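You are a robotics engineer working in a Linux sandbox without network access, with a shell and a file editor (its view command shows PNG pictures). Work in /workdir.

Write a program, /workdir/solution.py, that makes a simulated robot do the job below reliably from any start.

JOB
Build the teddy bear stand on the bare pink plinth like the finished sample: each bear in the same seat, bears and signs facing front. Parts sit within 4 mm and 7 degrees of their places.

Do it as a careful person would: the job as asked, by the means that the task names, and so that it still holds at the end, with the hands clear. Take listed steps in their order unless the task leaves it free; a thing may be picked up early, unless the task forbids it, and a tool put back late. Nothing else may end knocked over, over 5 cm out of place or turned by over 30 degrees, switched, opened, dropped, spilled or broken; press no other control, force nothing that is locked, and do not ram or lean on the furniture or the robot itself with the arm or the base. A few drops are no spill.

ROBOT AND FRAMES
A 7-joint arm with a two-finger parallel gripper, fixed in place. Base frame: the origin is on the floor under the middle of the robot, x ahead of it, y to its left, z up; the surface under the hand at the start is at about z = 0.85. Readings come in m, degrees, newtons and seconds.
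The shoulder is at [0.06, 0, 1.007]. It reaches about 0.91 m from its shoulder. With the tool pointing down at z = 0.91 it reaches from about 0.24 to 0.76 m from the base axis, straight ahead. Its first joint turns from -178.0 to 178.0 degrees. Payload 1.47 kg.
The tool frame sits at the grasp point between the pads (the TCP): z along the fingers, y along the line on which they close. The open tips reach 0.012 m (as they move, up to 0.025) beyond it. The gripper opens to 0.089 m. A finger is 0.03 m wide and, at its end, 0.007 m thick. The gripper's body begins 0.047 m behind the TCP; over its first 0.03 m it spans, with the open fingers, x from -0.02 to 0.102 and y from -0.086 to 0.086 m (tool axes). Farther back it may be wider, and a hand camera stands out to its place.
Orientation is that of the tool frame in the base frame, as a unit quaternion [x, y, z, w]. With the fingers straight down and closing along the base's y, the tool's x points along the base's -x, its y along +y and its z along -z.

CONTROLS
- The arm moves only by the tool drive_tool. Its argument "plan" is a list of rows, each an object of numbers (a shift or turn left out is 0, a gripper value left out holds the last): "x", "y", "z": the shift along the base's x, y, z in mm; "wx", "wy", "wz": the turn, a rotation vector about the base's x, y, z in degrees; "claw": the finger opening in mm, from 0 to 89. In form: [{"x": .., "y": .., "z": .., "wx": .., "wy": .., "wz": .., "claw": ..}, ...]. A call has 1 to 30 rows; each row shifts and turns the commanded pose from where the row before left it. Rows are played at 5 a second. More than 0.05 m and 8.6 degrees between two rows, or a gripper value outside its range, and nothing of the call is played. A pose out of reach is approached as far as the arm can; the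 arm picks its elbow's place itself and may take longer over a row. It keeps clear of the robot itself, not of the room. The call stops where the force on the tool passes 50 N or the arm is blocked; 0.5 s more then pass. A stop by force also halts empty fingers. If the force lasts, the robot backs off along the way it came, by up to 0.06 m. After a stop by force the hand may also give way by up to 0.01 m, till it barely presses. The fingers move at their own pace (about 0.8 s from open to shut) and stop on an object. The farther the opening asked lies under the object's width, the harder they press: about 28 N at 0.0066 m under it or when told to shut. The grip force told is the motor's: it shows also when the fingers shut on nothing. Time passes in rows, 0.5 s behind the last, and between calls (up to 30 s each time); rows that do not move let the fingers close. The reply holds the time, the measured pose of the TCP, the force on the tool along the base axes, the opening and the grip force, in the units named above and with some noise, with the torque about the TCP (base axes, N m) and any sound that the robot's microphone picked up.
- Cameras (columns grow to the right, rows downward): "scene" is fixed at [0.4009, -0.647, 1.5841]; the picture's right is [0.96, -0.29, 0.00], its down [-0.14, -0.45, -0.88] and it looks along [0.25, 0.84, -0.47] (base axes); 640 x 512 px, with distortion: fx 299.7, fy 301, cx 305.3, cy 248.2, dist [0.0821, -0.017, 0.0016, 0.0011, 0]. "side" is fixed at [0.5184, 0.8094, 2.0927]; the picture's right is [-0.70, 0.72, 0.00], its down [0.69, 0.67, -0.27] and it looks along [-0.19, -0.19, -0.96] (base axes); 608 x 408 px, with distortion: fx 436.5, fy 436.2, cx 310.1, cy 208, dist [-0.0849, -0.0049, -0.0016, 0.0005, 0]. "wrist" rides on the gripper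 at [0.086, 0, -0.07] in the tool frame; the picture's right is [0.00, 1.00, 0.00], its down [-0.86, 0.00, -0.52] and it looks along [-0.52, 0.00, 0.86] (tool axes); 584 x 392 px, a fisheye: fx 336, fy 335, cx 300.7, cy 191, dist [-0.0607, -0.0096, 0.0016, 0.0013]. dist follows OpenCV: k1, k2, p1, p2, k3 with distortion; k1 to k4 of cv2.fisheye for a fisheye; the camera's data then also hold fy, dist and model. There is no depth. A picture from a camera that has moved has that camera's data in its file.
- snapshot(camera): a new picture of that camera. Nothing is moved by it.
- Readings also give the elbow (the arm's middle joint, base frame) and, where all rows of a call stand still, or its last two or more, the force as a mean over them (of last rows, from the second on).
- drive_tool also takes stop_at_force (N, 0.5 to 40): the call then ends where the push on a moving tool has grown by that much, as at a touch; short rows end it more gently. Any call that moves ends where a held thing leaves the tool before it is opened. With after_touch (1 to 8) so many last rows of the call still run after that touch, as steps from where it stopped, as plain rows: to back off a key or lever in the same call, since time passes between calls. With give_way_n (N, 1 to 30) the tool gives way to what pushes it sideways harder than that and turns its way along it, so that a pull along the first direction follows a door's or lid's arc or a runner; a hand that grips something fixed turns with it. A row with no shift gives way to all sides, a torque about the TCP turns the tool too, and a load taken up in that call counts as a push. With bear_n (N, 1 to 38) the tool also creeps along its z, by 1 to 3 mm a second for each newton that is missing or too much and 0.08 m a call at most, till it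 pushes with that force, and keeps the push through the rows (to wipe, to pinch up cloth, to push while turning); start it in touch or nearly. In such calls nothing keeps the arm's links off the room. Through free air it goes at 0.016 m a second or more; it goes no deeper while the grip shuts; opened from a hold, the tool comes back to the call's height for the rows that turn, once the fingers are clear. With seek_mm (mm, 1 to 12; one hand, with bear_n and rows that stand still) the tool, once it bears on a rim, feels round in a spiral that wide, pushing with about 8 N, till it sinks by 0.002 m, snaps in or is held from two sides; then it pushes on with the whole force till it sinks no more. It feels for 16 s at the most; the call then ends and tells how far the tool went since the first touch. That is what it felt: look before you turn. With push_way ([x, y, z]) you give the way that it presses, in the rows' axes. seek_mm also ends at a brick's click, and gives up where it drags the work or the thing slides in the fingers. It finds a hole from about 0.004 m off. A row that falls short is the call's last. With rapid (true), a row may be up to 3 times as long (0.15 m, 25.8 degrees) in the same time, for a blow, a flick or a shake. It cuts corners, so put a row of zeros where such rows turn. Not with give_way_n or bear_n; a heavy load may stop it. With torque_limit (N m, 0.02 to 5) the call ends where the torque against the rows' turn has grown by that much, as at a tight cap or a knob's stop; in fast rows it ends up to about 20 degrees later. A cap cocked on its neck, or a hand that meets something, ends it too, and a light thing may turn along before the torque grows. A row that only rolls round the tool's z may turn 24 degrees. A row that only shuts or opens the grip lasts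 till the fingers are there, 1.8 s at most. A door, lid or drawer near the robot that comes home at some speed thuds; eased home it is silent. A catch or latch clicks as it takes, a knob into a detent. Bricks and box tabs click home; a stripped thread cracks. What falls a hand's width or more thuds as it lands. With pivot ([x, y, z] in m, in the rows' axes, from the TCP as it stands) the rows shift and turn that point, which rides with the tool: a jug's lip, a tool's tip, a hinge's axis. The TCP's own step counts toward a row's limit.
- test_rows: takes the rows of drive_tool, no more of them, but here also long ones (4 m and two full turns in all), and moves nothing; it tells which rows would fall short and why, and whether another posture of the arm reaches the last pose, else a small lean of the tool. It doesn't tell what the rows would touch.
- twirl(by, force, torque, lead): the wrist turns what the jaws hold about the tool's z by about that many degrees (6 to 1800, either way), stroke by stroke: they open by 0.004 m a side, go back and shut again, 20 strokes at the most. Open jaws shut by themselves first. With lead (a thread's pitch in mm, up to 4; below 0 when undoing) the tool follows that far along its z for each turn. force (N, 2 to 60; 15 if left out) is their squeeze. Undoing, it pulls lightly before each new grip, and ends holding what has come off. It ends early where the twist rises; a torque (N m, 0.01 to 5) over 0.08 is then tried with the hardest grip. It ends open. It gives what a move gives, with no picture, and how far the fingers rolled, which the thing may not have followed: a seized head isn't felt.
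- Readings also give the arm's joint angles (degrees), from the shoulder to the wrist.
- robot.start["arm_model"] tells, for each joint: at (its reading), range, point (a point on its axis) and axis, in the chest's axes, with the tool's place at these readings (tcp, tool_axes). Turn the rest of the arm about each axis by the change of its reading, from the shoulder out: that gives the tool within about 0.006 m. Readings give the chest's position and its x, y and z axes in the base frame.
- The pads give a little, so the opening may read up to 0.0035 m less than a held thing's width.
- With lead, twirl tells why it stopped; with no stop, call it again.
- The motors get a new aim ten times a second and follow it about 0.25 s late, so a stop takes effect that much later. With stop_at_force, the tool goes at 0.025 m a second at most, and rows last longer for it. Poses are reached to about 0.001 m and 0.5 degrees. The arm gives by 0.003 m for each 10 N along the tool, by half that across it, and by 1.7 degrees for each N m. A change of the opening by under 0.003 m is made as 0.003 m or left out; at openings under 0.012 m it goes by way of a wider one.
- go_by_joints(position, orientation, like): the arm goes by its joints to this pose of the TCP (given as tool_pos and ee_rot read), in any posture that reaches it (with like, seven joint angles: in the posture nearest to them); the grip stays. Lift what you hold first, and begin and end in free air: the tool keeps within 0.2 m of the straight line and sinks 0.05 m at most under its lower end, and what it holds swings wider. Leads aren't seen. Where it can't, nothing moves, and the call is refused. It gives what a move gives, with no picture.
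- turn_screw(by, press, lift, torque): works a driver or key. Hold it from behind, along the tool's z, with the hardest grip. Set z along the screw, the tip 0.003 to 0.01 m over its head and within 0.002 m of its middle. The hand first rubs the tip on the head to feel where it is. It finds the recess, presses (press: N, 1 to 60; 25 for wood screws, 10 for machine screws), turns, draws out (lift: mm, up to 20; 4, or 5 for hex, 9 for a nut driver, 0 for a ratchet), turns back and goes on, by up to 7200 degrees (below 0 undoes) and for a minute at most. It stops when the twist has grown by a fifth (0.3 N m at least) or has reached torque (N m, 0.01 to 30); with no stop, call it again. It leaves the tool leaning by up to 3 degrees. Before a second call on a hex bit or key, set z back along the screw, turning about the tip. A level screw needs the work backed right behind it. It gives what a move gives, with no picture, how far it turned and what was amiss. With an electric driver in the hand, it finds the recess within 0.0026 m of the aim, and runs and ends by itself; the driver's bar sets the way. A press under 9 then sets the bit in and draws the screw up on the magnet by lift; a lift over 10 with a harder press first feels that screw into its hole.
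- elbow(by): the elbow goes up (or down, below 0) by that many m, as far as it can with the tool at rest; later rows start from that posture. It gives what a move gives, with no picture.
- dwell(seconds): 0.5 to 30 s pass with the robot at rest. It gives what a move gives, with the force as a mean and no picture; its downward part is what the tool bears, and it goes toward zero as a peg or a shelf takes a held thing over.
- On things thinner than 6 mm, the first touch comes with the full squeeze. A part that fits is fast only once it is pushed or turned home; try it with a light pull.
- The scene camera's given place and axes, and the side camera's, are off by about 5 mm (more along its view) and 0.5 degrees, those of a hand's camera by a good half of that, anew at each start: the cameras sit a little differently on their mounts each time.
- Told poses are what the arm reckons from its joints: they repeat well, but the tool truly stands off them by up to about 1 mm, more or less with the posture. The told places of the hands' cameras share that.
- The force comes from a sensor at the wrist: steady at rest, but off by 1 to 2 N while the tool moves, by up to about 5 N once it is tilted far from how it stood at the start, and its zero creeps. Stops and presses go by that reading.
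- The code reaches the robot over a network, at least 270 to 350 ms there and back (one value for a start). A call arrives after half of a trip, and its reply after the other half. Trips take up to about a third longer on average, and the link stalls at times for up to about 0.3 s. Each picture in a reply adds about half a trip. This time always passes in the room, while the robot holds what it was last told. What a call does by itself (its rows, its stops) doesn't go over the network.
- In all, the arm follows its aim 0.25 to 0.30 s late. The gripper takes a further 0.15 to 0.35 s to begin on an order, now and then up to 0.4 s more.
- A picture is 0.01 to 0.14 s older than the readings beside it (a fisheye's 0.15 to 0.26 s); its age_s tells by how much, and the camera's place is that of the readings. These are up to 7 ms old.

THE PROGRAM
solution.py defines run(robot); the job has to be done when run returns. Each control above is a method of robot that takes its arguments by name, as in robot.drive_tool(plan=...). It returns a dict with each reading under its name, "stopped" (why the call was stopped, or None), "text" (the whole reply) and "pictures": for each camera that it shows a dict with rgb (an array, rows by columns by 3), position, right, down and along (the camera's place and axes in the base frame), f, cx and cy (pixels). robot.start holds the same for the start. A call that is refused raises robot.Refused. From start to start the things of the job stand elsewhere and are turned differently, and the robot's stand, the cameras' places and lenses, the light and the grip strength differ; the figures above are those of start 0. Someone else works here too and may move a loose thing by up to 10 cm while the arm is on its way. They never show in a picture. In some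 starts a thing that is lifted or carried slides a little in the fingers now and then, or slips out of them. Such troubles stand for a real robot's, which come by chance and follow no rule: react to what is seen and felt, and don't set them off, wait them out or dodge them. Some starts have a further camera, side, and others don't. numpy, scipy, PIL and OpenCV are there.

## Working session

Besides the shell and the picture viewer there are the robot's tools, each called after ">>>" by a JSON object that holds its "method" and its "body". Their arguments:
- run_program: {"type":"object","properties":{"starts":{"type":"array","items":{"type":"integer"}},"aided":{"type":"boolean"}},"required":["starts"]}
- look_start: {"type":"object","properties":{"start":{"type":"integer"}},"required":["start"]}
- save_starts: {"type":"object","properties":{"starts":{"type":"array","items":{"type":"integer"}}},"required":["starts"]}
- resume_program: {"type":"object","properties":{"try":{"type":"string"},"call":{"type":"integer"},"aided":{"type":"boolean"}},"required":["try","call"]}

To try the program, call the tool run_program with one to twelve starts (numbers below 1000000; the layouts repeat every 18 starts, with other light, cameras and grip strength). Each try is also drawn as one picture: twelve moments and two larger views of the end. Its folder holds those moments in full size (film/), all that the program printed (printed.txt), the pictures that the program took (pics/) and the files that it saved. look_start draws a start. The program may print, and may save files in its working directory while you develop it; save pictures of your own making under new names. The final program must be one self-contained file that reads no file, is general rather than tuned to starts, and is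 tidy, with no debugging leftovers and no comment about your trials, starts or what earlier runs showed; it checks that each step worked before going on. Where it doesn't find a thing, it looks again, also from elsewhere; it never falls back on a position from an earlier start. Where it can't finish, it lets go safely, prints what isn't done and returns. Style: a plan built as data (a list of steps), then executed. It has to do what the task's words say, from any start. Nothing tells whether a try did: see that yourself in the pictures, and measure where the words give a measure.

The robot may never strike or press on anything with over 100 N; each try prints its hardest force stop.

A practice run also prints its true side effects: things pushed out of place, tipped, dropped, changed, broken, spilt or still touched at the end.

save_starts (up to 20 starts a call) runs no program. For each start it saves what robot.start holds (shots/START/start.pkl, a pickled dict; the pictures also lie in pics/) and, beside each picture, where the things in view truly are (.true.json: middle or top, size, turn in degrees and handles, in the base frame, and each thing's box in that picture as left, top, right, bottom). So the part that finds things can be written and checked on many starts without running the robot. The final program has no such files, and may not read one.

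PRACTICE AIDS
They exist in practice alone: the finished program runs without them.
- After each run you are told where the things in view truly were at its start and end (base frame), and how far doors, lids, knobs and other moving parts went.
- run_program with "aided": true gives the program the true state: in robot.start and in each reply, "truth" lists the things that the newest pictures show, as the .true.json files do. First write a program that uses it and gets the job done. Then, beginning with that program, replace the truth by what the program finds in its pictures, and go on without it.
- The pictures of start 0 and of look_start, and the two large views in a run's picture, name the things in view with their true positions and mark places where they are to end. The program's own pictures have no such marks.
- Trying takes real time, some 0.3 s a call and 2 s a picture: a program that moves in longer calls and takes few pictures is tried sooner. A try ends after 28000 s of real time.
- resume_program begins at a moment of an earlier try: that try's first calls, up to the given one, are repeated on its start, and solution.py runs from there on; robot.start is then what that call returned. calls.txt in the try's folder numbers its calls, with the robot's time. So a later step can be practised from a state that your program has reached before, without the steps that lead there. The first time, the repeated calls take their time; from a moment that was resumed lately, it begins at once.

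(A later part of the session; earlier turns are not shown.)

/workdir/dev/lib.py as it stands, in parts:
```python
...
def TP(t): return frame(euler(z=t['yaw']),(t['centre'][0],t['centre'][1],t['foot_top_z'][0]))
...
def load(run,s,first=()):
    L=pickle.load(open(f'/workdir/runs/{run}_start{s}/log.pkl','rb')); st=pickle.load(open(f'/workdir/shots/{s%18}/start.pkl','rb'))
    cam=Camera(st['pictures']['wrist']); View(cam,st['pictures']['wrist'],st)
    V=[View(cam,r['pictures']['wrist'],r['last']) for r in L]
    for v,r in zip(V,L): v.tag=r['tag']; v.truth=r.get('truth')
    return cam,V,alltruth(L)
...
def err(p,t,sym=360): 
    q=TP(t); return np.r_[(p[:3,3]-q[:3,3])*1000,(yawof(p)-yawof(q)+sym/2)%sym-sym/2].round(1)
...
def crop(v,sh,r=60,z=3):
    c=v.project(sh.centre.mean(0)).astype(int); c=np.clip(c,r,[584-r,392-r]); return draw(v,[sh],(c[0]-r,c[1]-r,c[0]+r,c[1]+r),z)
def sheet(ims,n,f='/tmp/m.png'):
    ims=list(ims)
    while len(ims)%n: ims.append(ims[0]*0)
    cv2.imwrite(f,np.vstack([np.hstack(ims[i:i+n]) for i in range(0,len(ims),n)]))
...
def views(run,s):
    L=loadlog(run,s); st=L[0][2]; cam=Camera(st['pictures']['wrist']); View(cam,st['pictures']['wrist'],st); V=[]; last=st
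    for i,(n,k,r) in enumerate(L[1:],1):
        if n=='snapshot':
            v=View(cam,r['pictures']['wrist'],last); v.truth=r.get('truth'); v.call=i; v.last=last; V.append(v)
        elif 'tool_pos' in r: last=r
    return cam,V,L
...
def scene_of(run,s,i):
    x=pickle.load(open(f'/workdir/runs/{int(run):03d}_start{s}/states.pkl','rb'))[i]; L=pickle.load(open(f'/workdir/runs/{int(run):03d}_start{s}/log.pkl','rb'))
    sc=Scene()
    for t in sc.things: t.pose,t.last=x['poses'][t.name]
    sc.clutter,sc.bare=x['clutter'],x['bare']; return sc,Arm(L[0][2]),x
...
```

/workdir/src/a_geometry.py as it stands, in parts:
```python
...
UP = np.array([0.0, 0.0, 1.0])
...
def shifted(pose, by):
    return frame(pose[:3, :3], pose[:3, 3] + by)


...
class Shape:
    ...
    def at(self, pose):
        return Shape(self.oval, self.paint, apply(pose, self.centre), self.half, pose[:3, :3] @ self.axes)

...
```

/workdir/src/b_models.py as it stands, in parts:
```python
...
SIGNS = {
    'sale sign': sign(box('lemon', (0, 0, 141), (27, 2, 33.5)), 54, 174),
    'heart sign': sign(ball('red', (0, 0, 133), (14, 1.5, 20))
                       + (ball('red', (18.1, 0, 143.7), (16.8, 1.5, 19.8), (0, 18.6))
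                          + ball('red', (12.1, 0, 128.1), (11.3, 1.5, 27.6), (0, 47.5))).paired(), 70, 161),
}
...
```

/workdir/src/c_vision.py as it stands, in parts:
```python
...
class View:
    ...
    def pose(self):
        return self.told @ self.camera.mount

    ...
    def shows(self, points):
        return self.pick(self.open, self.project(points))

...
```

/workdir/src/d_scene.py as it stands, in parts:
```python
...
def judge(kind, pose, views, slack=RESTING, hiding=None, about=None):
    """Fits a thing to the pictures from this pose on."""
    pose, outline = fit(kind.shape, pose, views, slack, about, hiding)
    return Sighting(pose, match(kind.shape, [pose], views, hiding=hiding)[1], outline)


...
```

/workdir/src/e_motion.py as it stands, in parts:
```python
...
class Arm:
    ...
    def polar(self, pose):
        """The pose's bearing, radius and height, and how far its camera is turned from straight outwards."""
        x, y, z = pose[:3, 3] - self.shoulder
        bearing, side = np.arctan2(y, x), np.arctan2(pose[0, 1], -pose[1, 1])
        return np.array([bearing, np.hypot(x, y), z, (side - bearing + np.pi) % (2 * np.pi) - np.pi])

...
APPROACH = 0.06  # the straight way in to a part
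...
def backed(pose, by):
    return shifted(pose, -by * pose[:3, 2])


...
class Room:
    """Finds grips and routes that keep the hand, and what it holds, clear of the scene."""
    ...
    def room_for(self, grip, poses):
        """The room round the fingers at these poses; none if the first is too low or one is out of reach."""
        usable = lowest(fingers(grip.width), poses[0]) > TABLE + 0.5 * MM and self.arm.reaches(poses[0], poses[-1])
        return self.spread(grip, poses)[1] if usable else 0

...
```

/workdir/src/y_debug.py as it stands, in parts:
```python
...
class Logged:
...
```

>>> {"method": "run_program", "body": {"starts": [1,2,4,6,8,9,10,11,13,14,15,16], "aided": true}}

```text
start 1: the program ran to its end; ended at 117 s after 61 calls; force stops 0; side effects: none; picture: runs/026_start1/film.png
truly, at the start (base frame, m): bear stand plinth middle [0.303, 0.415, 0.863], turned -46.0 degrees; short post middle [0.343, 0.652, 0.887], turned -3.0 degrees; short post middle [0.37, 0.562, 0.887], turned -151.0 degrees; tall post middle [0.106, 0.654, 0.92], turned -45.0 degrees; long step middle [0.018, 0.593, 0.856], turned -26.0 degrees; square step middle [0.667, 0.256, 0.856], turned -6.0 degrees; heart sign middle [0.183, 0.662, 0.936], turned -45.0 degrees; sale sign middle [0.115, 0.73, 0.943], turned -45.0 degrees; pocket bear middle [0.62, 0.112, 0.887], turned -51.0 degrees; pocket bear middle [0.559, 0.366, 0.887], turned -136.0 degrees; pocket bear middle [0.425, 0.246, 0.887], turned 93.0 degrees; pocket bear middle [0.564, 0.201, 0.887], turned -117.0 degrees; pocket bear middle [0.495, 0.128, 0.887], turned -156.0 degrees; pocket bear middle [0.479, 0.315, 0.887], turned -49.0 degrees; little teddy bear middle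 [0.539, 0.495, 0.907]; post holder middle [0.126, 0.674, 0.862], turned -45.0 degrees
truly, at the end (base frame, m): bear stand plinth middle [0.303, 0.415, 0.863], turned -46.0 degrees; short post middle [0.343, 0.652, 0.887], turned -3.0 degrees; short post middle [0.37, 0.562, 0.887], turned -151.0 degrees; tall post middle [0.106, 0.654, 0.92], turned -45.0 degrees; long step middle [0.018, 0.593, 0.856], turned -26.0 degrees; square step middle [0.667, 0.256, 0.856], turned -6.0 degrees; heart sign middle [0.183, 0.662, 0.936], turned -45.0 degrees; sale sign middle [0.115, 0.73, 0.943], turned -45.0 degrees; pocket bear middle [0.62, 0.112, 0.887], turned -51.0 degrees; pocket bear middle [0.559, 0.366, 0.887], turned -136.0 degrees; pocket bear middle [0.425, 0.246, 0.887], turned 93.0 degrees; pocket bear middle [0.564, 0.201, 0.887], turned -117.0 degrees; pocket bear middle [0.495, 0.128, 0.887], turned -156.0 degrees; pocket bear middle [0.479, 0.315, 0.887], turned -49.0 degrees; little teddy bear middle [0.539, 0.495, 0.907]; little teddy bear middle [0.671, 0.378, 0.907]
SystemExit
cpu 37 pics 20 SystemExit()

start 2: the program ran to its end; ended at 144 s after 70 calls; force stops 0; side effects: none; picture: runs/026_start2/film.png
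truly, at the start (base frame, m): bear stand plinth middle [0.482, 0.166, 0.863], turned -92.0 degrees; short post middle [0.654, 0.171, 0.887], turned 0.0 degrees; short post middle [0.474, 0.559, 0.887], turned -108.0 degrees; tall post middle [0.475, 0.425, 0.92], turned -93.0 degrees; long step middle [0.398, 0.441, 0.856], turned -92.0 degrees; square step middle [0.428, -0.365, 0.856], turned -55.0 degrees; heart sign middle [0.532, 0.374, 0.936], turned -93.0 degrees; sale sign middle [0.537, 0.47, 0.943], turned -93.0 degrees; pocket bear middle [0.373, -0.271, 0.887], turned -85.0 degrees; pocket bear middle [0.566, -0.161, 0.887], turned -83.0 degrees; pocket bear middle [0.398, -0.028, 0.887], turned -63.0 degrees; pocket bear middle [0.527, -0.247, 0.887], turned -78.0 degrees; pocket bear middle [0.484, -0.15, 0.887], turned -88.0 degrees; pocket bear middle [0.552, -0.067, 0.887], turned 80.0 degrees; little teddy bear middle [0.681, 0.019, 0.907]
truly, at the end (base frame, m): bear stand plinth middle [0.482, 0.166, 0.863], turned -92.0 degrees; short post middle [0.654, 0.171, 0.887], turned 0.0 degrees; short post middle [0.474, 0.559, 0.887], turned -108.0 degrees; tall post middle [0.475, 0.425, 0.92], turned -93.0 degrees; long step middle [0.398, 0.441, 0.856], turned -92.0 degrees; square step middle [0.428, -0.365, 0.856], turned -55.0 degrees; heart sign middle [0.532, 0.374, 0.936], turned -93.0 degrees; sale sign middle [0.537, 0.47, 0.943], turned -93.0 degrees; pocket bear middle [0.373, -0.271, 0.887], turned -85.0 degrees; pocket bear middle [0.566, -0.161, 0.887], turned -83.0 degrees; pocket bear middle [0.398, -0.028, 0.887], turned -63.0 degrees; pocket bear middle [0.527, -0.247, 0.887], turned -78.0 degrees; pocket bear middle [0.484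, -0.15, 0.887], turned -88.0 degrees; pocket bear middle [0.552, -0.067, 0.887], turned 80.0 degrees; little teddy bear middle [0.681, 0.019, 0.907]; little teddy bear middle [0.692, -0.157, 0.907]
SystemExit
cpu 44 pics 23 SystemExit()

start 4: the program ran to its end; ended at 140 s after 70 calls; force stops 0; side effects: none; picture: runs/026_start4/film.png
truly, at the start (base frame, m): bear stand plinth middle [0.313, 0.385, 0.863], turned -41.0 degrees; short post middle [0.23, 0.636, 0.887], turned 51.0 degrees; short post middle [0.125, 0.382, 0.887], turned 55.0 degrees; tall post middle [0.113, 0.566, 0.92], turned -50.0 degrees; long step middle [0.032, 0.531, 0.856], turned -50.0 degrees; square step middle [0.742, -0.042, 0.856], turned -153.0 degrees; heart sign middle [0.19, 0.568, 0.936], turned -50.0 degrees; sale sign middle [0.128, 0.641, 0.943], turned -50.0 degrees; pocket bear middle [0.573, 0.019, 0.887], turned -31.0 degrees; pocket bear middle [0.568, 0.2, 0.887], turned -14.0 degrees; pocket bear middle [0.407, 0.166, 0.887], turned -27.0 degrees; pocket bear middle [0.677, 0.179, 0.887], turned -39.0 degrees; pocket bear middle [0.539, 0.102, 0.887], turned 42.0 degrees; pocket bear middle [0.508, 0.319, 0.887], turned -45.0 degrees; little teddy bear middle [0.539, 0.424, 0.907]; little teddy bear middle [0.671, 0.308, 0.907]
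truly, at the end (base frame, m): bear stand plinth middle [0.313, 0.385, 0.863], turned -41.0 degrees; short post middle [0.23, 0.636, 0.887], turned 51.0 degrees; short post middle [0.125, 0.382, 0.887], turned 55.0 degrees; tall post middle [0.113, 0.566, 0.92], turned -50.0 degrees; long step middle [0.032, 0.531, 0.856], turned -50.0 degrees; square step middle [0.742, -0.042, 0.856], turned -153.0 degrees; heart sign middle [0.19, 0.568, 0.936], turned -50.0 degrees; sale sign middle [0.128, 0.641, 0.943], turned -50.0 degrees; pocket bear middle [0.573, 0.019, 0.887], turned -31.0 degrees; pocket bear middle [0.568, 0.2, 0.887], turned -14.0 degrees; pocket bear middle [0.407, 0.166, 0.887], turned -27.0 degrees; pocket bear middle [0.677, 0.179, 0.887], turned -39.0 degrees; pocket bear middle [0.539, 0.102, 0.887], turned 42.0 degrees; pocket bear middle [0.508, 0.319, 0.887], turned -45.0 degrees; tester cap middle [0.785, 0.177, 0.951], turned -45.0 degrees; foundation tester bottle middle [0.785, 0.177, 0.897], turned -45.0 degrees
SystemExit
cpu 43 pics 23 SystemExit()

start 6: the program ran to its end; ended at 136 s after 70 calls; force stops 0; side effects: none; picture: runs/026_start6/film.png
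truly, at the start (base frame, m): bear stand plinth middle [0.426, 0.361, 0.863], turned -52.0 degrees; short post middle [0.147, 0.474, 0.887], turned 40.0 degrees; short post middle [0.434, 0.582, 0.887], turned -35.0 degrees; tall post middle [0.25, 0.557, 0.92], turned -42.0 degrees; long step middle [0.189, 0.515, 0.856], turned -44.0 degrees; square step middle [0.728, -0.034, 0.856], turned -154.0 degrees; heart sign middle [0.326, 0.57, 0.936], turned -42.0 degrees; sale sign middle [0.255, 0.634, 0.943], turned -42.0 degrees; pocket bear middle [0.697, 0.064, 0.887], turned 144.0 degrees; pocket bear middle [0.67, 0.172, 0.887], turned -13.0 degrees; pocket bear middle [0.534, 0.154, 0.887], turned -28.0 degrees; pocket bear middle [0.78, 0.135, 0.887], turned -81.0 degrees; pocket bear middle [0.608, 0.103, 0.887], turned -68.0 degrees; pocket bear middle [0.583, 0.234, 0.887], turned -48.0 degrees
truly, at the end (base frame, m): bear stand plinth middle [0.426, 0.361, 0.863], turned -52.0 degrees; short post middle [0.147, 0.474, 0.887], turned 40.0 degrees; short post middle [0.434, 0.582, 0.887], turned -35.0 degrees; tall post middle [0.25, 0.557, 0.92], turned -42.0 degrees; long step middle [0.189, 0.515, 0.856], turned -44.0 degrees; square step middle [0.728, -0.034, 0.856], turned -154.0 degrees; heart sign middle [0.326, 0.57, 0.936], turned -42.0 degrees; sale sign middle [0.255, 0.634, 0.943], turned -42.0 degrees; pocket bear middle [0.697, 0.064, 0.887], turned 144.0 degrees; pocket bear middle [0.67, 0.172, 0.887], turned -13.0 degrees; pocket bear middle [0.534, 0.154, 0.887], turned -28.0 degrees; pocket bear middle [0.78, 0.135, 0.887], turned -81.0 degrees; pocket bear middle [0.608, 0.103, 0.887], turned -68.0 degrees; pocket bear middle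 [0.583, 0.234, 0.887], turned -48.0 degrees; little teddy bear middle [0.68, 0.424, 0.907]; little teddy bear middle [0.812, 0.308, 0.907]
SystemExit
cpu 39 pics 23 SystemExit()

start 8: the program ran to its end; ended at 105 s after 58 calls; force stops 0; side effects: none; picture: runs/026_start8/film.png
truly, at the start (base frame, m): bear stand plinth middle [0.412, 0.345, 0.863], turned -43.0 degrees; short post middle [0.389, 0.579, 0.887], turned -50.0 degrees; short post middle [0.385, 0.64, 0.887], turned -112.0 degrees; tall post middle [0.229, 0.516, 0.92], turned -40.0 degrees; long step middle [0.151, 0.456, 0.856], turned -49.0 degrees; square step middle [0.762, -0.143, 0.856], turned 19.0 degrees; heart sign middle [0.304, 0.531, 0.936], turned -40.0 degrees; sale sign middle [0.231, 0.593, 0.943], turned -40.0 degrees; pocket bear middle [0.669, -0.037, 0.887], turned -10.0 degrees; pocket bear middle [0.663, 0.15, 0.887], turned -18.0 degrees; pocket bear middle [0.519, 0.147, 0.887], turned -25.0 degrees; pocket bear middle [0.786, 0.107, 0.887], turned -27.0 degrees; pocket bear middle [0.618, 0.047, 0.887], turned -78.0 degrees; pocket bear middle [0.602, 0.222, 0.887], turned -49.0 degrees
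truly, at the end (base frame, m): bear stand plinth middle [0.412, 0.345, 0.863], turned -43.0 degrees; short post middle [0.389, 0.579, 0.887], turned -50.0 degrees; short post middle [0.385, 0.64, 0.887], turned -112.0 degrees; tall post middle [0.229, 0.516, 0.92], turned -40.0 degrees; long step middle [0.151, 0.456, 0.856], turned -49.0 degrees; square step middle [0.762, -0.143, 0.856], turned 19.0 degrees; heart sign middle [0.304, 0.531, 0.936], turned -40.0 degrees; sale sign middle [0.231, 0.593, 0.943], turned -40.0 degrees; pocket bear middle [0.669, -0.037, 0.887], turned -10.0 degrees; pocket bear middle [0.663, 0.15, 0.887], turned -18.0 degrees; pocket bear middle [0.519, 0.147, 0.887], turned -25.0 degrees; pocket bear middle [0.786, 0.107, 0.887], turned -27.0 degrees; pocket bear middle [0.618, 0.047, 0.887], turned -78.0 degrees; pocket bear middle [0.602, 0.222, 0.887], turned -49.0 degrees; little teddy bear middle [0.645, 0.389, 0.907]; little teddy bear middle [0.777, 0.272, 0.907]
SystemExit
cpu 30 pics 19 SystemExit()

start 9: the program ran to its end; ended at 124 s after 64 calls; force stops 0; side effects: none; picture: runs/026_start9/film.png
truly, at the start (base frame, m): bear stand plinth middle [0.379, 0.33, 0.863], turned -45.0 degrees; short post middle [0.398, 0.632, 0.887], turned -163.0 degrees; short post middle [0.432, 0.475, 0.887], turned -49.0 degrees; tall post middle [0.213, 0.569, 0.92], turned -44.0 degrees; long step middle [0.149, 0.507, 0.856], turned -35.0 degrees; square step middle [0.741, -0.113, 0.856], turned -85.0 degrees; heart sign middle [0.289, 0.578, 0.936], turned -44.0 degrees; sale sign middle [0.221, 0.645, 0.943], turned -44.0 degrees; pocket bear middle [0.665, 0.009, 0.887], turned -35.0 degrees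; pocket bear middle [0.664, 0.166, 0.887], turned -42.0 degrees; pocket bear middle [0.533, 0.145, 0.887], turned -44.0 degrees; pocket bear middle [0.717, 0.08, 0.887], turned -76.0 degrees; pocket bear middle [0.577, 0.053, 0.887], turned -51.0 degrees; pocket bear middle [0.627, 0.254, 0.887], turned 41.0 degrees; post holder middle [0.233, 0.589, 0.862], turned -44.0 degrees; little teddy bear middle [0.311, 0.72, 0.904]
truly, at the end (base frame, m): bear stand plinth middle [0.379, 0.33, 0.863], turned -45.0 degrees; short post middle [0.398, 0.632, 0.887], turned -163.0 degrees; short post middle [0.432, 0.475, 0.887], turned -49.0 degrees; tall post middle [0.213, 0.569, 0.92], turned -44.0 degrees; long step middle [0.149, 0.507, 0.856], turned -35.0 degrees; square step middle [0.741, -0.113, 0.856], turned -85.0 degrees; heart sign middle [0.289, 0.578, 0.936], turned -44.0 degrees; sale sign middle [0.221, 0.645, 0.943], turned -44.0 degrees; pocket bear middle [0.665, 0.009, 0.887], turned -35.0 degrees; pocket bear middle [0.664, 0.166, 0.887], turned -42.0 degrees; pocket bear middle [0.533, 0.145, 0.887], turned -44.0 degrees; pocket bear middle [0.717, 0.08, 0.887], turned -76.0 degrees; pocket bear middle [0.577, 0.053, 0.887], turned -51.0 degrees; pocket bear middle [0.627, 0.254, 0.887], turned 41.0 degrees; little teddy bear middle [0.645, 0.389, 0.907]; little teddy bear middle [0.777, 0.272, 0.907]
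SystemExit
cpu 40 pics 21 SystemExit()

start 10: the program ran to its end; ended at 132 s after 70 calls; force stops 0; side effects: none; picture: runs/026_start10/film.png
truly, at the start (base frame, m): bear stand plinth middle [0.295, 0.366, 0.863], turned -45.0 degrees; short post middle [0.091, 0.761, 0.887], turned -173.0 degrees; short post middle [0.32, 0.553, 0.887], turned -119.0 degrees; tall post middle [0.12, 0.581, 0.92], turned -64.0 degrees; long step middle [0.05, 0.495, 0.856], turned -44.0 degrees; square step middle [0.652, 0.03, 0.856], turned -155.0 degrees; heart sign middle [0.195, 0.564, 0.936], turned -64.0 degrees; sale sign middle [0.153, 0.65, 0.943], turned -64.0 degrees; pocket bear middle [0.541, 0.049, 0.887], turned -31.0 degrees; pocket bear middle [0.55, 0.184, 0.887], turned -14.0 degrees; pocket bear middle [0.385, 0.191, 0.887], turned -26.0 degrees; pocket bear middle [0.675, 0.137, 0.887], turned -39.0 degrees; pocket bear middle [0.474, 0.125, 0.887], turned -76.0 degrees; pocket bear middle [0.481, 0.281, 0.887], turned -70.0 degrees; post holder middle [0.145, 0.593, 0.862], turned -64.0 degrees
truly, at the end (base frame, m): bear stand plinth middle [0.295, 0.366, 0.863], turned -45.0 degrees; short post middle [0.091, 0.761, 0.887], turned -173.0 degrees; short post middle [0.32, 0.553, 0.887], turned -119.0 degrees; tall post middle [0.12, 0.581, 0.92], turned -64.0 degrees; long step middle [0.05, 0.495, 0.856], turned -44.0 degrees; square step middle [0.652, 0.03, 0.856], turned -155.0 degrees; heart sign middle [0.195, 0.564, 0.936], turned -64.0 degrees; sale sign middle [0.153, 0.65, 0.943], turned -64.0 degrees; pocket bear middle [0.541, 0.049, 0.887], turned -31.0 degrees; pocket bear middle [0.55, 0.184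, 0.887], turned -14.0 degrees; pocket bear middle [0.385, 0.191, 0.887], turned -26.0 degrees; pocket bear middle [0.675, 0.137, 0.887], turned -39.0 degrees; pocket bear middle [0.474, 0.125, 0.887], turned -76.0 degrees; pocket bear middle [0.481, 0.281, 0.887], turned -70.0 degrees; tester cap middle [0.785, 0.177, 0.951], turned -45.0 degrees; foundation tester bottle middle [0.785, 0.177, 0.897], turned -45.0 degrees
SystemExit
cpu 39 pics 23 SystemExit()

start 11: the program ran to its end; ended at 178 s after 88 calls; force stops 0; side effects: none; picture: runs/026_start11/film.png
truly, at the start (base frame, m): bear stand plinth middle [0.401, 0.382, 0.863], turned -53.0 degrees; short post middle [0.426, 0.678, 0.887], turned 36.0 degrees; short post middle [0.54, 0.543, 0.887], turned 132.0 degrees; tall post middle [0.233, 0.583, 0.92], turned -52.0 degrees; long step middle [0.131, 0.575, 0.856], turned -46.0 degrees; square step middle [0.777, 0.039, 0.856], turned 146.0 degrees; heart sign middle [0.309, 0.583, 0.936], turned -52.0 degrees; sale sign middle [0.25, 0.658, 0.943], turned -52.0 degrees; pocket bear middle [0.666, 0.026, 0.887], turned -46.0 degrees; pocket bear middle [0.678, 0.236, 0.887], turned -19.0 degrees; pocket bear middle [0.504, 0.193, 0.887], turned 40.0 degrees; pocket bear middle [0.745, 0.149, 0.887], turned -49.0 degrees; pocket bear middle [0.593, 0.143, 0.887], turned -50.0 degrees; pocket bear middle [0.588, 0.266, 0.887], turned -39.0 degrees
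truly, at the end (base frame, m): bear stand plinth middle [0.401, 0.382, 0.863], turned -53.0 degrees; short post middle [0.426, 0.678, 0.887], turned 36.0 degrees; short post middle [0.54, 0.543, 0.887], turned 132.0 degrees; tall post middle [0.233, 0.583, 0.92], turned -52.0 degrees; long step middle [0.131, 0.575, 0.856], turned -46.0 degrees; square step middle [0.777, 0.039, 0.856], turned 146.0 degrees; heart sign middle [0.309, 0.583, 0.936], turned -52.0 degrees; sale sign middle [0.25, 0.658, 0.943], turned -52.0 degrees; pocket bear middle [0.666, 0.026, 0.887], turned -46.0 degrees; pocket bear middle [0.678, 0.236, 0.887], turned -19.0 degrees; pocket bear middle [0.504, 0.193, 0.887], turned 40.0 degrees; pocket bear middle [0.745, 0.149, 0.887], turned -49.0 degrees; pocket bear middle [0.593, 0.143, 0.887], turned -50.0 degrees; pocket bear middle [0.588, 0.266, 0.887], turned -39.0 degrees; little teddy bear middle [0.645, 0.46, 0.907]; little teddy bear middle [0.777, 0.343, 0.907]
SystemExit
cpu 52 pics 29 SystemExit()

start 13: the program ran to its end; ended at 144 s after 76 calls; force stops 0; side effects: none; picture: runs/026_start13/film.png
truly, at the start (base frame, m): bear stand plinth middle [0.289, 0.436, 0.863], turned -46.0 degrees; short post middle [0.047, 0.75, 0.887], turned 94.0 degrees; short post middle [0.405, 0.524, 0.887], turned -121.0 degrees; tall post middle [0.127, 0.634, 0.92], turned -50.0 degrees; long step middle [0.006, 0.589, 0.856], turned -44.0 degrees; square step middle [0.721, 0.1, 0.856], turned 113.0 degrees; heart sign middle [0.204, 0.636, 0.936], turned -50.0 degrees; sale sign middle [0.142, 0.71, 0.943], turned -50.0 degrees; pocket bear middle [0.566, 0.129, 0.887], turned -44.0 degrees;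 pocket bear middle [0.581, 0.273, 0.887], turned -45.0 degrees; pocket bear middle [0.43, 0.238, 0.887], turned -20.0 degrees; pocket bear middle [0.637, 0.188, 0.887], turned -47.0 degrees; pocket bear middle [0.492, 0.174, 0.887], turned -148.0 degrees; pocket bear middle [0.516, 0.383, 0.887], turned -54.0 degrees; little teddy bear middle [0.671, 0.378, 0.907]; little teddy bear middle [0.539, 0.495, 0.907]
truly, at the end (base frame, m): bear stand plinth middle [0.289, 0.436, 0.863], turned -46.0 degrees; short post middle [0.047, 0.75, 0.887], turned 94.0 degrees; short post middle [0.405, 0.524, 0.887], turned -121.0 degrees; tall post middle [0.127, 0.634, 0.92], turned -50.0 degrees; long step middle [0.006, 0.589, 0.856], turned -44.0 degrees; square step middle [0.721, 0.1, 0.856], turned 113.0 degrees; heart sign middle [0.204, 0.636, 0.936], turned -50.0 degrees; sale sign middle [0.142, 0.71, 0.943], turned -50.0 degrees; pocket bear middle [0.566, 0.129, 0.887], turned -44.0 degrees; pocket bear middle [0.581, 0.273, 0.887], turned -45.0 degrees; pocket bear middle [0.43, 0.238, 0.887], turned -20.0 degrees; pocket bear middle [0.637, 0.188, 0.887], turned -47.0 degrees; pocket bear middle [0.492, 0.174, 0.887], turned -148.0 degrees; pocket bear middle [0.516, 0.383, 0.887], turned -54.0 degrees; little teddy bear middle [0.539, 0.495, 0.907]; little teddy bear middle [0.671, 0.378, 0.907]
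SystemExit
cpu 40 pics 25 SystemExit()

start 14: the program ran to its end; ended at 125 s after 64 calls; force stops 0; side effects: none; picture: runs/026_start14/film.png
truly, at the start (base frame, m): bear stand plinth middle [0.326, 0.43, 0.863], turned -45.0 degrees; short post middle [0.111, 0.514, 0.887], turned -132.0 degrees; short post middle [0.381, 0.689, 0.887], turned -166.0 degrees; tall post middle [0.168, 0.637, 0.92], turned -46.0 degrees; long step middle [0.119, 0.586, 0.856], turned -44.0 degrees; square step middle [0.702, -0.026, 0.856], turned -68.0 degrees; heart sign middle [0.244, 0.645, 0.936], turned -46.0 degrees; sale sign middle [0.177, 0.713, 0.943], turned -46.0 degrees; pocket bear middle [0.64, 0.111, 0.887], turned -37.0 degrees; pocket bear middle [0.617, 0.256, 0.887], turned -20.0 degrees; pocket bear middle [0.462, 0.256, 0.887], turned -128.0 degrees; pocket bear middle [0.708, 0.192, 0.887], turned -21.0 degrees; pocket bear middle [0.522, 0.188, 0.887], turned -170.0 degrees; pocket bear middle [0.52, 0.364, 0.887], turned -47.0 degrees; little teddy bear middle [0.609, 0.495, 0.907]
truly, at the end (base frame, m): bear stand plinth middle [0.326, 0.43, 0.863], turned -45.0 degrees; short post middle [0.111, 0.514, 0.887], turned -132.0 degrees; short post middle [0.381, 0.689, 0.887], turned -166.0 degrees; tall post middle [0.168, 0.637, 0.92], turned -46.0 degrees; long step middle [0.119, 0.586, 0.856], turned -44.0 degrees; square step middle [0.702, -0.026, 0.856], turned -68.0 degrees; heart sign middle [0.244, 0.645, 0.936], turned -46.0 degrees; sale sign middle [0.177, 0.713, 0.943], turned -46.0 degrees; pocket bear middle [0.64, 0.111, 0.887], turned -37.0 degrees; pocket bear middle [0.617, 0.256, 0.887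], turned -20.0 degrees; pocket bear middle [0.462, 0.256, 0.887], turned -128.0 degrees; pocket bear middle [0.708, 0.192, 0.887], turned -21.0 degrees; pocket bear middle [0.522, 0.188, 0.887], turned -170.0 degrees; pocket bear middle [0.52, 0.364, 0.887], turned -47.0 degrees; little teddy bear middle [0.609, 0.495, 0.907]; little teddy bear middle [0.741, 0.378, 0.907]
SystemExit
cpu 37 pics 21 SystemExit()

start 15: the program ran to its end; ended at 137 s after 70 calls; force stops 0; side effects: none; picture: runs/026_start15/film.png
truly, at the start (base frame, m): bear stand plinth middle [0.278, 0.417, 0.863], turned -49.0 degrees; short post middle [0.095, 0.724, 0.887], turned -177.0 degrees; short post middle [-0.064, 0.537, 0.887], turned 151.0 degrees; tall post middle [0.066, 0.609, 0.92], turned -46.0 degrees; long step middle [0.013, 0.55, 0.856], turned -44.0 degrees; square step middle [0.709, -0.033, 0.856], turned -57.0 degrees; heart sign middle [0.142, 0.616, 0.936], turned -46.0 degrees; sale sign middle [0.076, 0.685, 0.943], turned -46.0 degrees; pocket bear middle [0.524, 0.025, 0.887], turned -27.0 degrees; pocket bear middle [0.533, 0.233, 0.887], turned -152.0 degrees; pocket bear middle [0.384, 0.22, 0.887], turned -31.0 degrees; pocket bear middle [0.579, 0.151, 0.887], turned 160.0 degrees; pocket bear middle [0.452, 0.16, 0.887], turned -80.0 degrees; pocket bear middle [0.482, 0.327, 0.887], turned -50.0 degrees; little teddy bear middle [0.635, 0.343, 0.907]; little teddy bear middle [0.503, 0.46, 0.907]
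truly, at the end (base frame, m): bear stand plinth middle [0.278, 0.417, 0.863], turned -49.0 degrees; short post middle [0.095, 0.724, 0.887], turned -177.0 degrees; short post middle [-0.064, 0.537, 0.887], turned 151.0 degrees; tall post middle [0.066, 0.609, 0.92], turned -46.0 degrees; long step middle [0.013, 0.55, 0.856], turned -44.0 degrees; square step middle [0.709, -0.033, 0.856], turned -57.0 degrees; heart sign middle [0.142, 0.616, 0.936], turned -46.0 degrees; sale sign middle [0.076, 0.685, 0.943], turned -46.0 degrees; pocket bear middle [0.524, 0.025, 0.887], turned -27.0 degrees; pocket bear middle [0.533, 0.233, 0.887], turned -152.0 degrees; pocket bear middle [0.384, 0.22, 0.887], turned -31.0 degrees; pocket bear middle [0.579, 0.151, 0.887], turned 160.0 degrees; pocket bear middle [0.452, 0.16, 0.887], turned -80.0 degrees; pocket bear middle [0.482, 0.327, 0.887], turned -50.0 degrees; little teddy bear middle [0.503, 0.46, 0.907]; little teddy bear middle [0.635, 0.343, 0.907]
SystemExit
cpu 44 pics 23 SystemExit()

start 16: the program ran to its end; ended at 116 s after 61 calls; force stops 0; side effects: none; picture: runs/026_start16/film.png
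truly, at the start (base frame, m): bear stand plinth middle [0.457, 0.386, 0.863], turned -47.0 degrees; short post middle [0.237, 0.744, 0.887], turned -180.0 degrees; short post middle [0.273, 0.361, 0.887], turned 164.0 degrees; tall post middle [0.284, 0.58, 0.92], turned -58.0 degrees; long step middle [0.165, 0.55, 0.856], turned -47.0 degrees; square step middle [0.737, 0.092, 0.856], turned -166.0 degrees; heart sign middle [0.36, 0.572, 0.936], turned -58.0 degrees; sale sign middle [0.309, 0.653, 0.943], turned -58.0 degrees; pocket bear middle [0.672, 0.017, 0.887], turned -23.0 degrees; pocket bear middle [0.693, 0.218, 0.887], turned -62.0 degrees; pocket bear middle [0.523, 0.155, 0.887], turned -29.0 degrees; pocket bear middle [0.814, 0.173, 0.887], turned -76.0 degrees; pocket bear middle [0.61, 0.092, 0.887], turned -41.0 degrees; pocket bear middle [0.589, 0.24, 0.887], turned -107.0 degrees; little teddy bear middle [0.68, 0.424, 0.907]; little teddy bear middle [0.812, 0.308, 0.907]
truly, at the end (base frame, m): bear stand plinth middle [0.457, 0.386, 0.863], turned -47.0 degrees; short post middle [0.237, 0.744, 0.887], turned -180.0 degrees; short post middle [0.273, 0.361, 0.887], turned 164.0 degrees; tall post middle [0.284, 0.58, 0.92], turned -58.0 degrees; long step middle [0.165, 0.55, 0.856], turned -47.0 degrees; square step middle [0.737, 0.092, 0.856], turned -166.0 degrees; heart sign middle [0.36, 0.572, 0.936], turned -58.0 degrees; sale sign middle [0.309, 0.653, 0.943], turned -58.0 degrees; pocket bear middle [0.672, 0.017, 0.887], turned -23.0 degrees; pocket bear middle [0.693, 0.218, 0.887], turned -62.0 degrees; pocket bear middle [0.523, 0.155, 0.887], turned -29.0 degrees; pocket bear middle [0.814, 0.173, 0.887], turned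 -76.0 degrees; pocket bear middle [0.61, 0.092, 0.887], turned -41.0 degrees; pocket bear middle [0.589, 0.24, 0.887], turned -107.0 degrees; little teddy bear middle [0.68, 0.424, 0.907]; little teddy bear middle [0.812, 0.308, 0.907]
SystemExit
cpu 36 pics 20 SystemExit()
```

```bash
cd /workdir && cat >> dev/lib.py <<'E'
LAY={s:(25 if s in (0,3,5,7,12) else 26) for s in range(17)}
def truth0(s):
    out=[]
    for f in glob.glob(f'/workdir/shots/{s}/pics/*.true.json'):
        for t in json.load(open(f))['things']:
            if not any(o['name']==t['name'] and np.linalg.norm(np.array(o['centre'])-t['centre'])<0.004 for o in out): out.append(t)
    return out
E
cat > /tmp/a.py <<'E'
exec(open('/workdir/dev/lib.py').read())
import io
for s,run in LAY.items():
    sc,arm,x=scene_of(run,s,0); L=pickle.load(open(f'/workdir/runs/{run:03d}_start{s}/log.pkl','rb'))
    T=[]
    for n,k,r in L[:x['call']+1]:
        if n=='snapshot': T+=r.get('truth') or []
    out=[]
    for th in sc.things:
        name=Logged.NAMES.get(th.name,'pocket bear' if 'bear' in th.name else th.name); ts=[t for t in T if t['name']==name]
        if th.pose is None: out.append(th.name+' NONE'); continue
        if not ts: continue
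        t=min(ts,key=lambda t:np.linalg.norm(TP(t)[:3,3]-th.pose[:3,3])); e=err(th.pose,t,360/th.kind.sides if th.name!='holder' else 180)
        if np.abs(e[:2]).max()>3 or abs(e[3])>5: out.append(f'{th.name} {e}')
    print(s,[p[0][:3] for p in x['plan'] if 'bear' in p[0] or 'sign' in p[0]],out)
    for name in ('left post','right post'):
        th=sc.parts[name]; res=[]
        for gone in ((),('sale sign',),('heart sign',),('sale sign','heart sign'),('sale sign','heart sign','tall post')):
            keep={g:sc.parts[g].pose for g in gone}
            for g in gone: sc.parts[g].pose=None
            room=Room(arm,sc,th)
            res.append(round(1000*max(room.room_for(g,[th.pose@g.pose,backed(th.pose@g.pose,.025),shifted(th.pose@g.pose,.033*UP),backed(th.pose@g.pose,APPROACH)]) for g in th.kind.grips),1))
            for g in gone: sc.parts[g].pose=keep[g]
            if res[0]>11: break
        if res[0]<11: print('    ',name,arm.polar(th.pose)[1].round(3),[float(r) for r in res])
E
python /tmp/a.py
```

```text
0 ['yel', 'red', 'pur', 'pin', 'whi', 'sal', 'hea', 'bro'] []
1 ['yel', 'red', 'pur', 'pin', 'whi', 'sal', 'hea', 'bro'] []
2 ['yel', 'red', 'pur', 'pin', 'whi', 'sal', 'hea', 'bro'] ['sample [ -2.2 -11.2   0.    0.7]']
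3 ['yel', 'red', 'pur', 'pin', 'whi', 'sal', 'hea', 'bro'] []
     right post 0.745 [0.0, 0.0, 12.0, 12.0, 12.0]
4 ['yel', 'red', 'pur', 'pin', 'whi', 'sal', 'hea', 'bro'] []
5 ['yel', 'red', 'pur', 'pin', 'whi', 'sal', 'hea', 'bro'] []
     left post 0.787 [0.0, 10.6, 0.0, 10.6, 12.0]
6 ['yel', 'red', 'pur', 'pin', 'whi', 'sal', 'hea', 'bro'] []
     right post 0.692 [6.9, 6.9, 12.0, 12.0, 12.0]
7 ['yel', 'red', 'pur', 'pin', 'whi', 'sal', 'hea', 'bro'] []
8 ['yel', 'red', 'pur', 'pin', 'whi', 'sal', 'hea', 'bro'] []
9 ['yel', 'red', 'pur', 'pin', 'whi', 'sal', 'hea', 'bro'] ['tall post [  1.8   3.3  -0.2 -19.9]']
10 ['yel', 'red', 'pur', 'pin', 'whi', 'sal', 'hea', 'bro'] []
     right post 0.761 [0.0, 6.8, 0.0, 6.8, 12.0]
11 ['yel', 'red', 'pur', 'pin', 'whi', 'sal', 'hea', 'bro'] ['sample [-0.2  5.2  0.2  0.4]', 'left post [ 3.4  1.9  0.9 -2.1]', 'right post [2.4 3.6 0.2 1.3]', 'long step [1.9 3.1 0.3 0.3]', 'square step [ 4.5 -1.   1.2 -0.3]', 'heart sign NONE', 'red bear [4.  0.8 0.1 0.3]', 'yellow bear [3.6 0.6 0.2 1.2]', 'purple bear [3.5 1.1 0.4 0.5]', 'pink bear [3.1 2.1 0.  2.4]', 'brown bear [ 3.4 -0.1  0.5 -0.1]']
12 ['yel', 'red', 'pur', 'pin', 'whi', 'sal', 'hea', 'bro'] ['tall post [ -0.7   0.6   0.2 -26.2]']
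     right post 0.734 [0.0, 3.5, 0.0, 6.8, 9.8]
13 ['yel', 'red', 'pur', 'pin', 'whi', 'sal', 'hea', 'bro'] []
     right post 0.75 [9.0, 9.0, 9.0, 9.0, 12.0]
14 ['yel', 'red', 'pur', 'pin', 'whi', 'sal', 'hea', 'bro'] []
15 ['yel', 'red', 'pur', 'pin', 'whi', 'sal', 'hea', 'bro'] []
     right post 0.726 [0.0, 3.6, 0.0, 6.9, 8.3]
16 ['yel', 'red', 'pur', 'pin', 'whi', 'sal', 'hea', 'bro'] []
     left post 0.764 [0.7, 6.0, 0.7, 6.0, 6.2]
```

```bash
cd /workdir && sed -e 's/  *\]/]/g;s/\[  */[/g;s/^  *//' runs/026_start11/debug.txt | awk '/^\[pic/{printf "%s|",$2; next} {print}' | cut -c1-150 | grep -v "^route" | head -70; for r in 025 026; do grep -H "^plinth" runs/${r}_start*/debug.txt | cut -c1-140; done
```

```text
0|plinth [0.432 0.405 0.876] 0.38 0.4 0
plinth [0.675 0.5   0.876] 0 0 0
1|2|3|plinth [0.40334802 0.38298372 0.85157058] 0.88676 [-0.49700713 -0.66928518  2.46796926]
4|5|6|7|8|9|10|11|12|13|sample ['yel', 'red', 'pur', 'pin', 'whi', 'bro', 'sal', 'hea'] [0.88 0.68 0.56 0.45]
holder [0.272 0.578 0.874] 0.46 0.5 0
holder [0.596 0.146 0.874] 0 0 0
holder [0.677 0.02  0.874] 0 0 0
left post [0.546 0.542 0.887] 0.65 0.73 0
right post [0.43  0.682 0.887] 0.57 0.73 0
long step [0.777 0.035 0.862] 0 0 0
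long step [0.185 0.521 0.862] 0.72 0.92 0
tall post [0.234 0.586 0.92] 0.46 0.55 0
tall post [0.746 0.15  0.92] 0.16 0.19 0
tall post [0.746 0.318 0.92] 0 0 0
tall post [0.734 0.346 0.92] 0 0 0
tall post [0.678 0.222 0.92] 0 0 0
tall post [0.694 0.186 0.92] 0 0 0
tall post [0.266 0.774 0.92] 0 0 0
tall post [0.354 0.61  0.92] 0 0 0
tall post [0.326 0.73  0.92] 0 0 0
tall post [0.306 0.63  0.92] 0 0 0
tall post [0.738 0.19  0.92] 0 0 0
tall post [0.382 0.614 0.92] 0 0 0
tall post [0.37  0.578 0.92] 0 0 0
tall post [0.438 0.618 0.92] 0 0 0
tall post [0.21  0.638 0.92] 0 0 0
square step [0.779 0.041 0.862] 0.62 0.87 0
sale sign [0.25  0.666 0.996] 0.59 0.57 0
heart sign [-0.074  0.754  0.996] 0.14 0.22 0
heart sign [0.322 0.574 0.996] 0.38 0.55 0
heart sign [0.678 0.09  0.996] 0.13 0.1 0
heart sign [0.362 0.786 0.996] 0.13 0.15 0
heart sign [0.674 0.146 0.996] 0.11 0.15 0
heart sign [0.638 0.198 0.996] 0.19 0.22 0
heart sign [0.666 0.326 0.996] 0.18 0.14 0
heart sign [-0.05   0.718  0.996] 0.13 0.21 0
heart sign [0.442 0.51  0.996] 0.18 0.15 0
heart sign [0.242 0.57  0.996] 0 0 0
heart sign [-0.002  0.786  0.996] 0 0 0
heart sign [0.75  0.122 0.996] 0.11 0.13 0
heart sign [0.714 0.226 0.996] 0.15 0.18 0
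heart sign [0.53  0.458 0.996] 0.14 0.16 0
heart sign [0.406 0.582 0.996] 0.14 0.15 0
red bear [0.754 0.154 0.89] 0.39 0.49 0
red bear [0.234 0.586 0.89] 0 0 0
red bear [0.762 0.334 0.89] 0.14 0.16 0
red bear [0.454 0.318 0.89] 0 0 0
red bear [0.454 0.418 0.89] 0 0 0
red bear [0.29  0.762 0.89] 0 0 0
red bear [0.354 0.45  0.89] 0 0 0
red bear [0.63 0.43 0.89] 0 0 0
red bear [0.658 0.03  0.89] 0 0 0
red bear [0.126 0.634 0.89] 0 0 0
red bear [0.066 0.686 0.89] 0 0 0
red bear [0.518 0.178 0.89] 0.11 0.16 0
yellow bear [0.598 0.146 0.89] 0.54 0.55 0
purple bear [0.59  0.274 0.89] 0.61 0.69 0
pink bear [0.682 0.242 0.89] 0.57 0.51 0
pink bear [0.586 0.45  0.89] 0.24 0.31 0
pink bear [0.654 0.398 0.89] 0.26 0.27 0
pink bear [0.654 0.494 0.89] 0.25 0.38 0
pink bear [0.59  0.618 0.89] 0 0 0
pink bear [0.698 0.442 0.89] 0.17 0.35 0
pink bear [0.522 0.022 0.89] 0 0 0
pink bear [0.562 -0.014  0.89] 0 0 0
pink bear [0.106 0.602 0.89] 0 0 0
pink bear [0.81  0.322 0.89] 0 0 0
white bear [0.406 0.286 0.89] 0 0 0
white bear [0.31 0.41 0.89] 0 0 0
white bear [0.358 0.35  0.89] 0 0 0
runs/025_start0/debug.txt:plinth [0.28571135 0.43479227 0.84901532] 0.88398045 [ 0.46415053  2.02720601 -2.95893805]
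runs/025_start12/debug.txt:plinth [0.3093082  0.42765846 0.84956075] 0.91039973 [ 1.14153435 -0.03562209  0.19131959]
runs/025_start3/debug.txt:plinth [0.38426859 0.40123434 0.85035761] 0.869836 [3.21980533 1.49038337 2.16717416]
runs/025_start5/debug.txt:plinth [0.27741504 0.4267851  0.84976614] 0.88360345 [1.23779191 0.53441366 1.17931757]
runs/025_start7/debug.txt:plinth [0.38316921 0.33466957 0.84897092] 0.8700404 [-0.70904603 -0.78126646 -2.03129521]
runs/025_start8/debug.txt:plinth [0.41263691 0.34434645 0.84925016] 0.8846858 [ 0.07791011  1.24795448 -1.25055135]
runs/026_start1/debug.txt:plinth [0.30266803 0.41500724 0.85053043] 0.89584315 [0.24241461 1.89776246 1.71123534]
runs/026_start1/debug.txt:plinth True
runs/026_start10/debug.txt:plinth [0.29518287 0.36552034 0.84937613] 0.9179347 [-0.84199381  2.42850611 -0.72069919]
runs/026_start10/debug.txt:plinth True
runs/026_start11/debug.txt:plinth [0.40334802 0.38298372 0.85157058] 0.88676 [-0.49700713 -0.66928518  2.46796926]
runs/026_start11/debug.txt:plinth True
runs/026_start13/debug.txt:plinth [0.28852673 0.43543862 0.85012444] 0.89236885 [0.96398421 3.04214894 0.7921991 ]
runs/026_start13/debug.txt:plinth True
runs/026_start14/debug.txt:plinth [0.325998   0.43110955 0.84952731] 0.8754063 [-1.84695057  1.01562635 -0.94017198]
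runs/026_start14/debug.txt:plinth True
runs/026_start15/debug.txt:plinth [0.27722026 0.4176024  0.85032493] 0.876166 [0.39163146 1.88635508 2.73815806]
runs/026_start15/debug.txt:plinth True
runs/026_start16/debug.txt:plinth [0.45550619 0.38556225 0.8497722 ] 0.8814227 [-0.32355272 -0.5188787  -2.48696254]
runs/026_start16/debug.txt:plinth True
runs/026_start2/debug.txt:plinth [0.48154855 0.1664964  0.8502381 ] 0.8833986 [0.49689688 1.95837045 2.05517226]
runs/026_start2/debug.txt:plinth True
runs/026_start4/debug.txt:plinth [0.31259396 0.38424697 0.84955982] 0.88726777 [ 1.89930985 -0.02950307 -0.32061799]
runs/026_start4/debug.txt:plinth True
runs/026_start6/debug.txt:plinth [0.42558661 0.36050068 0.84974955] 0.8440459 [-1.27183514  0.21281798 -1.91555267]
runs/026_start6/debug.txt:plinth True
runs/026_start8/debug.txt:plinth [0.41263154 0.34436241 0.84921935] 0.8871426 [ 0.41431139  1.16784221 -1.22457664]
runs/026_start8/debug.txt:plinth True
runs/026_start9/debug.txt:plinth [0.38000237 0.33015421 0.85049597] 0.881832 [-1.47235894  1.31116239  4.07803612]
runs/026_start9/debug.txt:plinth True
```

```bash
cd /workdir && sed -e 's/  *\]/]/g;s/\[  */[/g;s/^  *//' runs/026_start11/debug.txt | awk '/^\[pic/{printf "%s|",$2; next} {print}' | cut -c1-150 | grep -v "^route" | tail -n +71 | grep -v " 0 0 0$" | grep "|" ; for r in 025 026; do for f in runs/${r}_start*/debug.txt; do echo $f $(awk '/^left post [0-9]/{exit} /\[pic/{n=$2; p=1; next} p&&/^    [a-z]+ [a-z]+ \[/{if(n>13) printf "%s:%s %s %s/%s; ", n,$1,$2,$(NF-2),$(NF-1); p=0}' $f); done; done; cat > /tmp/a.py <<'E'
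exec(open('/workdir/dev/lib.py').read())
cam,V,L=views(26,11); x=scene_of(26,11,0)[2]; cam.mount=x['mount']
t=[t for v in V for t in v.truth if t['name']=='heart sign'][0]; sh=SIGNS['heart sign'].shape.at(TP(t))
ims=[]
for i,v in enumerate(V):
    p=np.array(t['centre'])+.05*UP
    if v.shows(p) and np.linalg.norm(v.eye-p)<.45:
        s=judge(SIGNS['heart sign'],TP(t),[v]); ims.append(cv2.putText(crop(v,SIGNS['heart sign'].shape.at(s.pose),70,2),f'{i} {s.colour:.2f} {s.outline:.2f}',(5,20),0,.6,(255,0,0),2))
sheet(ims,5)
E
python /tmp/a.py
```

```text
14|15|16|holder [0.256 0.603 0.875] 0.56 0.65 0
17|18|19|tall post [0.234 0.586 0.921] 0.4 0.56 0
20|21|22|heart sign [0.311 0.584 0.996] 0.26 0.39 0
23|24|25|red bear [0.749 0.149 0.89] 0.35 0.6 0
26|27|28|white bear [0.506 0.194 0.89] 0.54 0.46 0
runs/025_start0/debug.txt 14:left post 0.57/0.89; 17:red bear 0.37/0.62; 20:white bear 0.48/0.45; 23:white bear 0.31/0.3;
runs/025_start12/debug.txt 16:red bear 0.33/0.6; 19:white bear 0.51/0.48; 22:white bear 0.32/0.29;
runs/025_start3/debug.txt 16:right post 0.42/0.3; 19:heart sign 0.42/0.49; 22:red bear 0.43/0.68; 25:white bear 0.53/0.53;
runs/025_start5/debug.txt 16:red bear 0.34/0.58; 19:white bear 0.51/0.46;
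runs/025_start7/debug.txt 16:right post 0.39/0.78; 19:red bear 0.35/0.62; 22:white bear 0.51/0.49;
runs/025_start8/debug.txt 15:left post 0.48/0.36; 18:white bear 0.52/0.52;
runs/026_start1/debug.txt 16:red bear 0.4/0.64; 19:white bear 0.52/0.53;
runs/026_start10/debug.txt 16:red bear 0.37/0.64; 19:white bear 0.48/0.48; 22:white bear 0.31/0.26;
runs/026_start11/debug.txt 16:tall post 0.4/0.55; 19:tall post 0.4/0.56; 22:heart sign 0.26/0.39; 25:red bear 0.35/0.6; 28:white bear 0.54/0.46;
runs/026_start13/debug.txt 15:left post 0.36/0.72; 18:red bear 0.32/0.54; 21:yellow bear 0.55/0.57; 24:white bear 0.5/0.52;
runs/026_start14/debug.txt 14:left post 0.55/0.91; 17:red bear 0.31/0.54; 20:white bear 0.57/0.49;
runs/026_start15/debug.txt 16:heart sign 0.4/0.45; 19:red bear 0.36/0.59; 22:white bear 0.47/0.54;
runs/026_start16/debug.txt 16:red bear 0.34/0.62; 19:white bear 0.5/0.44;
runs/026_start2/debug.txt 16:heart sign 0.39/0.44; 19:pink bear 0.59/0.61; 22:white bear 0.47/0.51;
runs/026_start4/debug.txt 16:red bear 0.38/0.67; 19:white bear 0.5/0.5; 22:white bear 0.32/0.24;
runs/026_start6/debug.txt 16:red bear 0.36/0.6; 19:yellow bear 0.55/0.59; 22:white bear 0.54/0.46;
runs/026_start8/debug.txt 15:left post 0.48/0.37; 18:white bear 0.51/0.51;
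runs/026_start9/debug.txt 14:left post 0.47/0.34; 17:red bear 0.36/0.62; 20:white bear 0.48/0.52;
```

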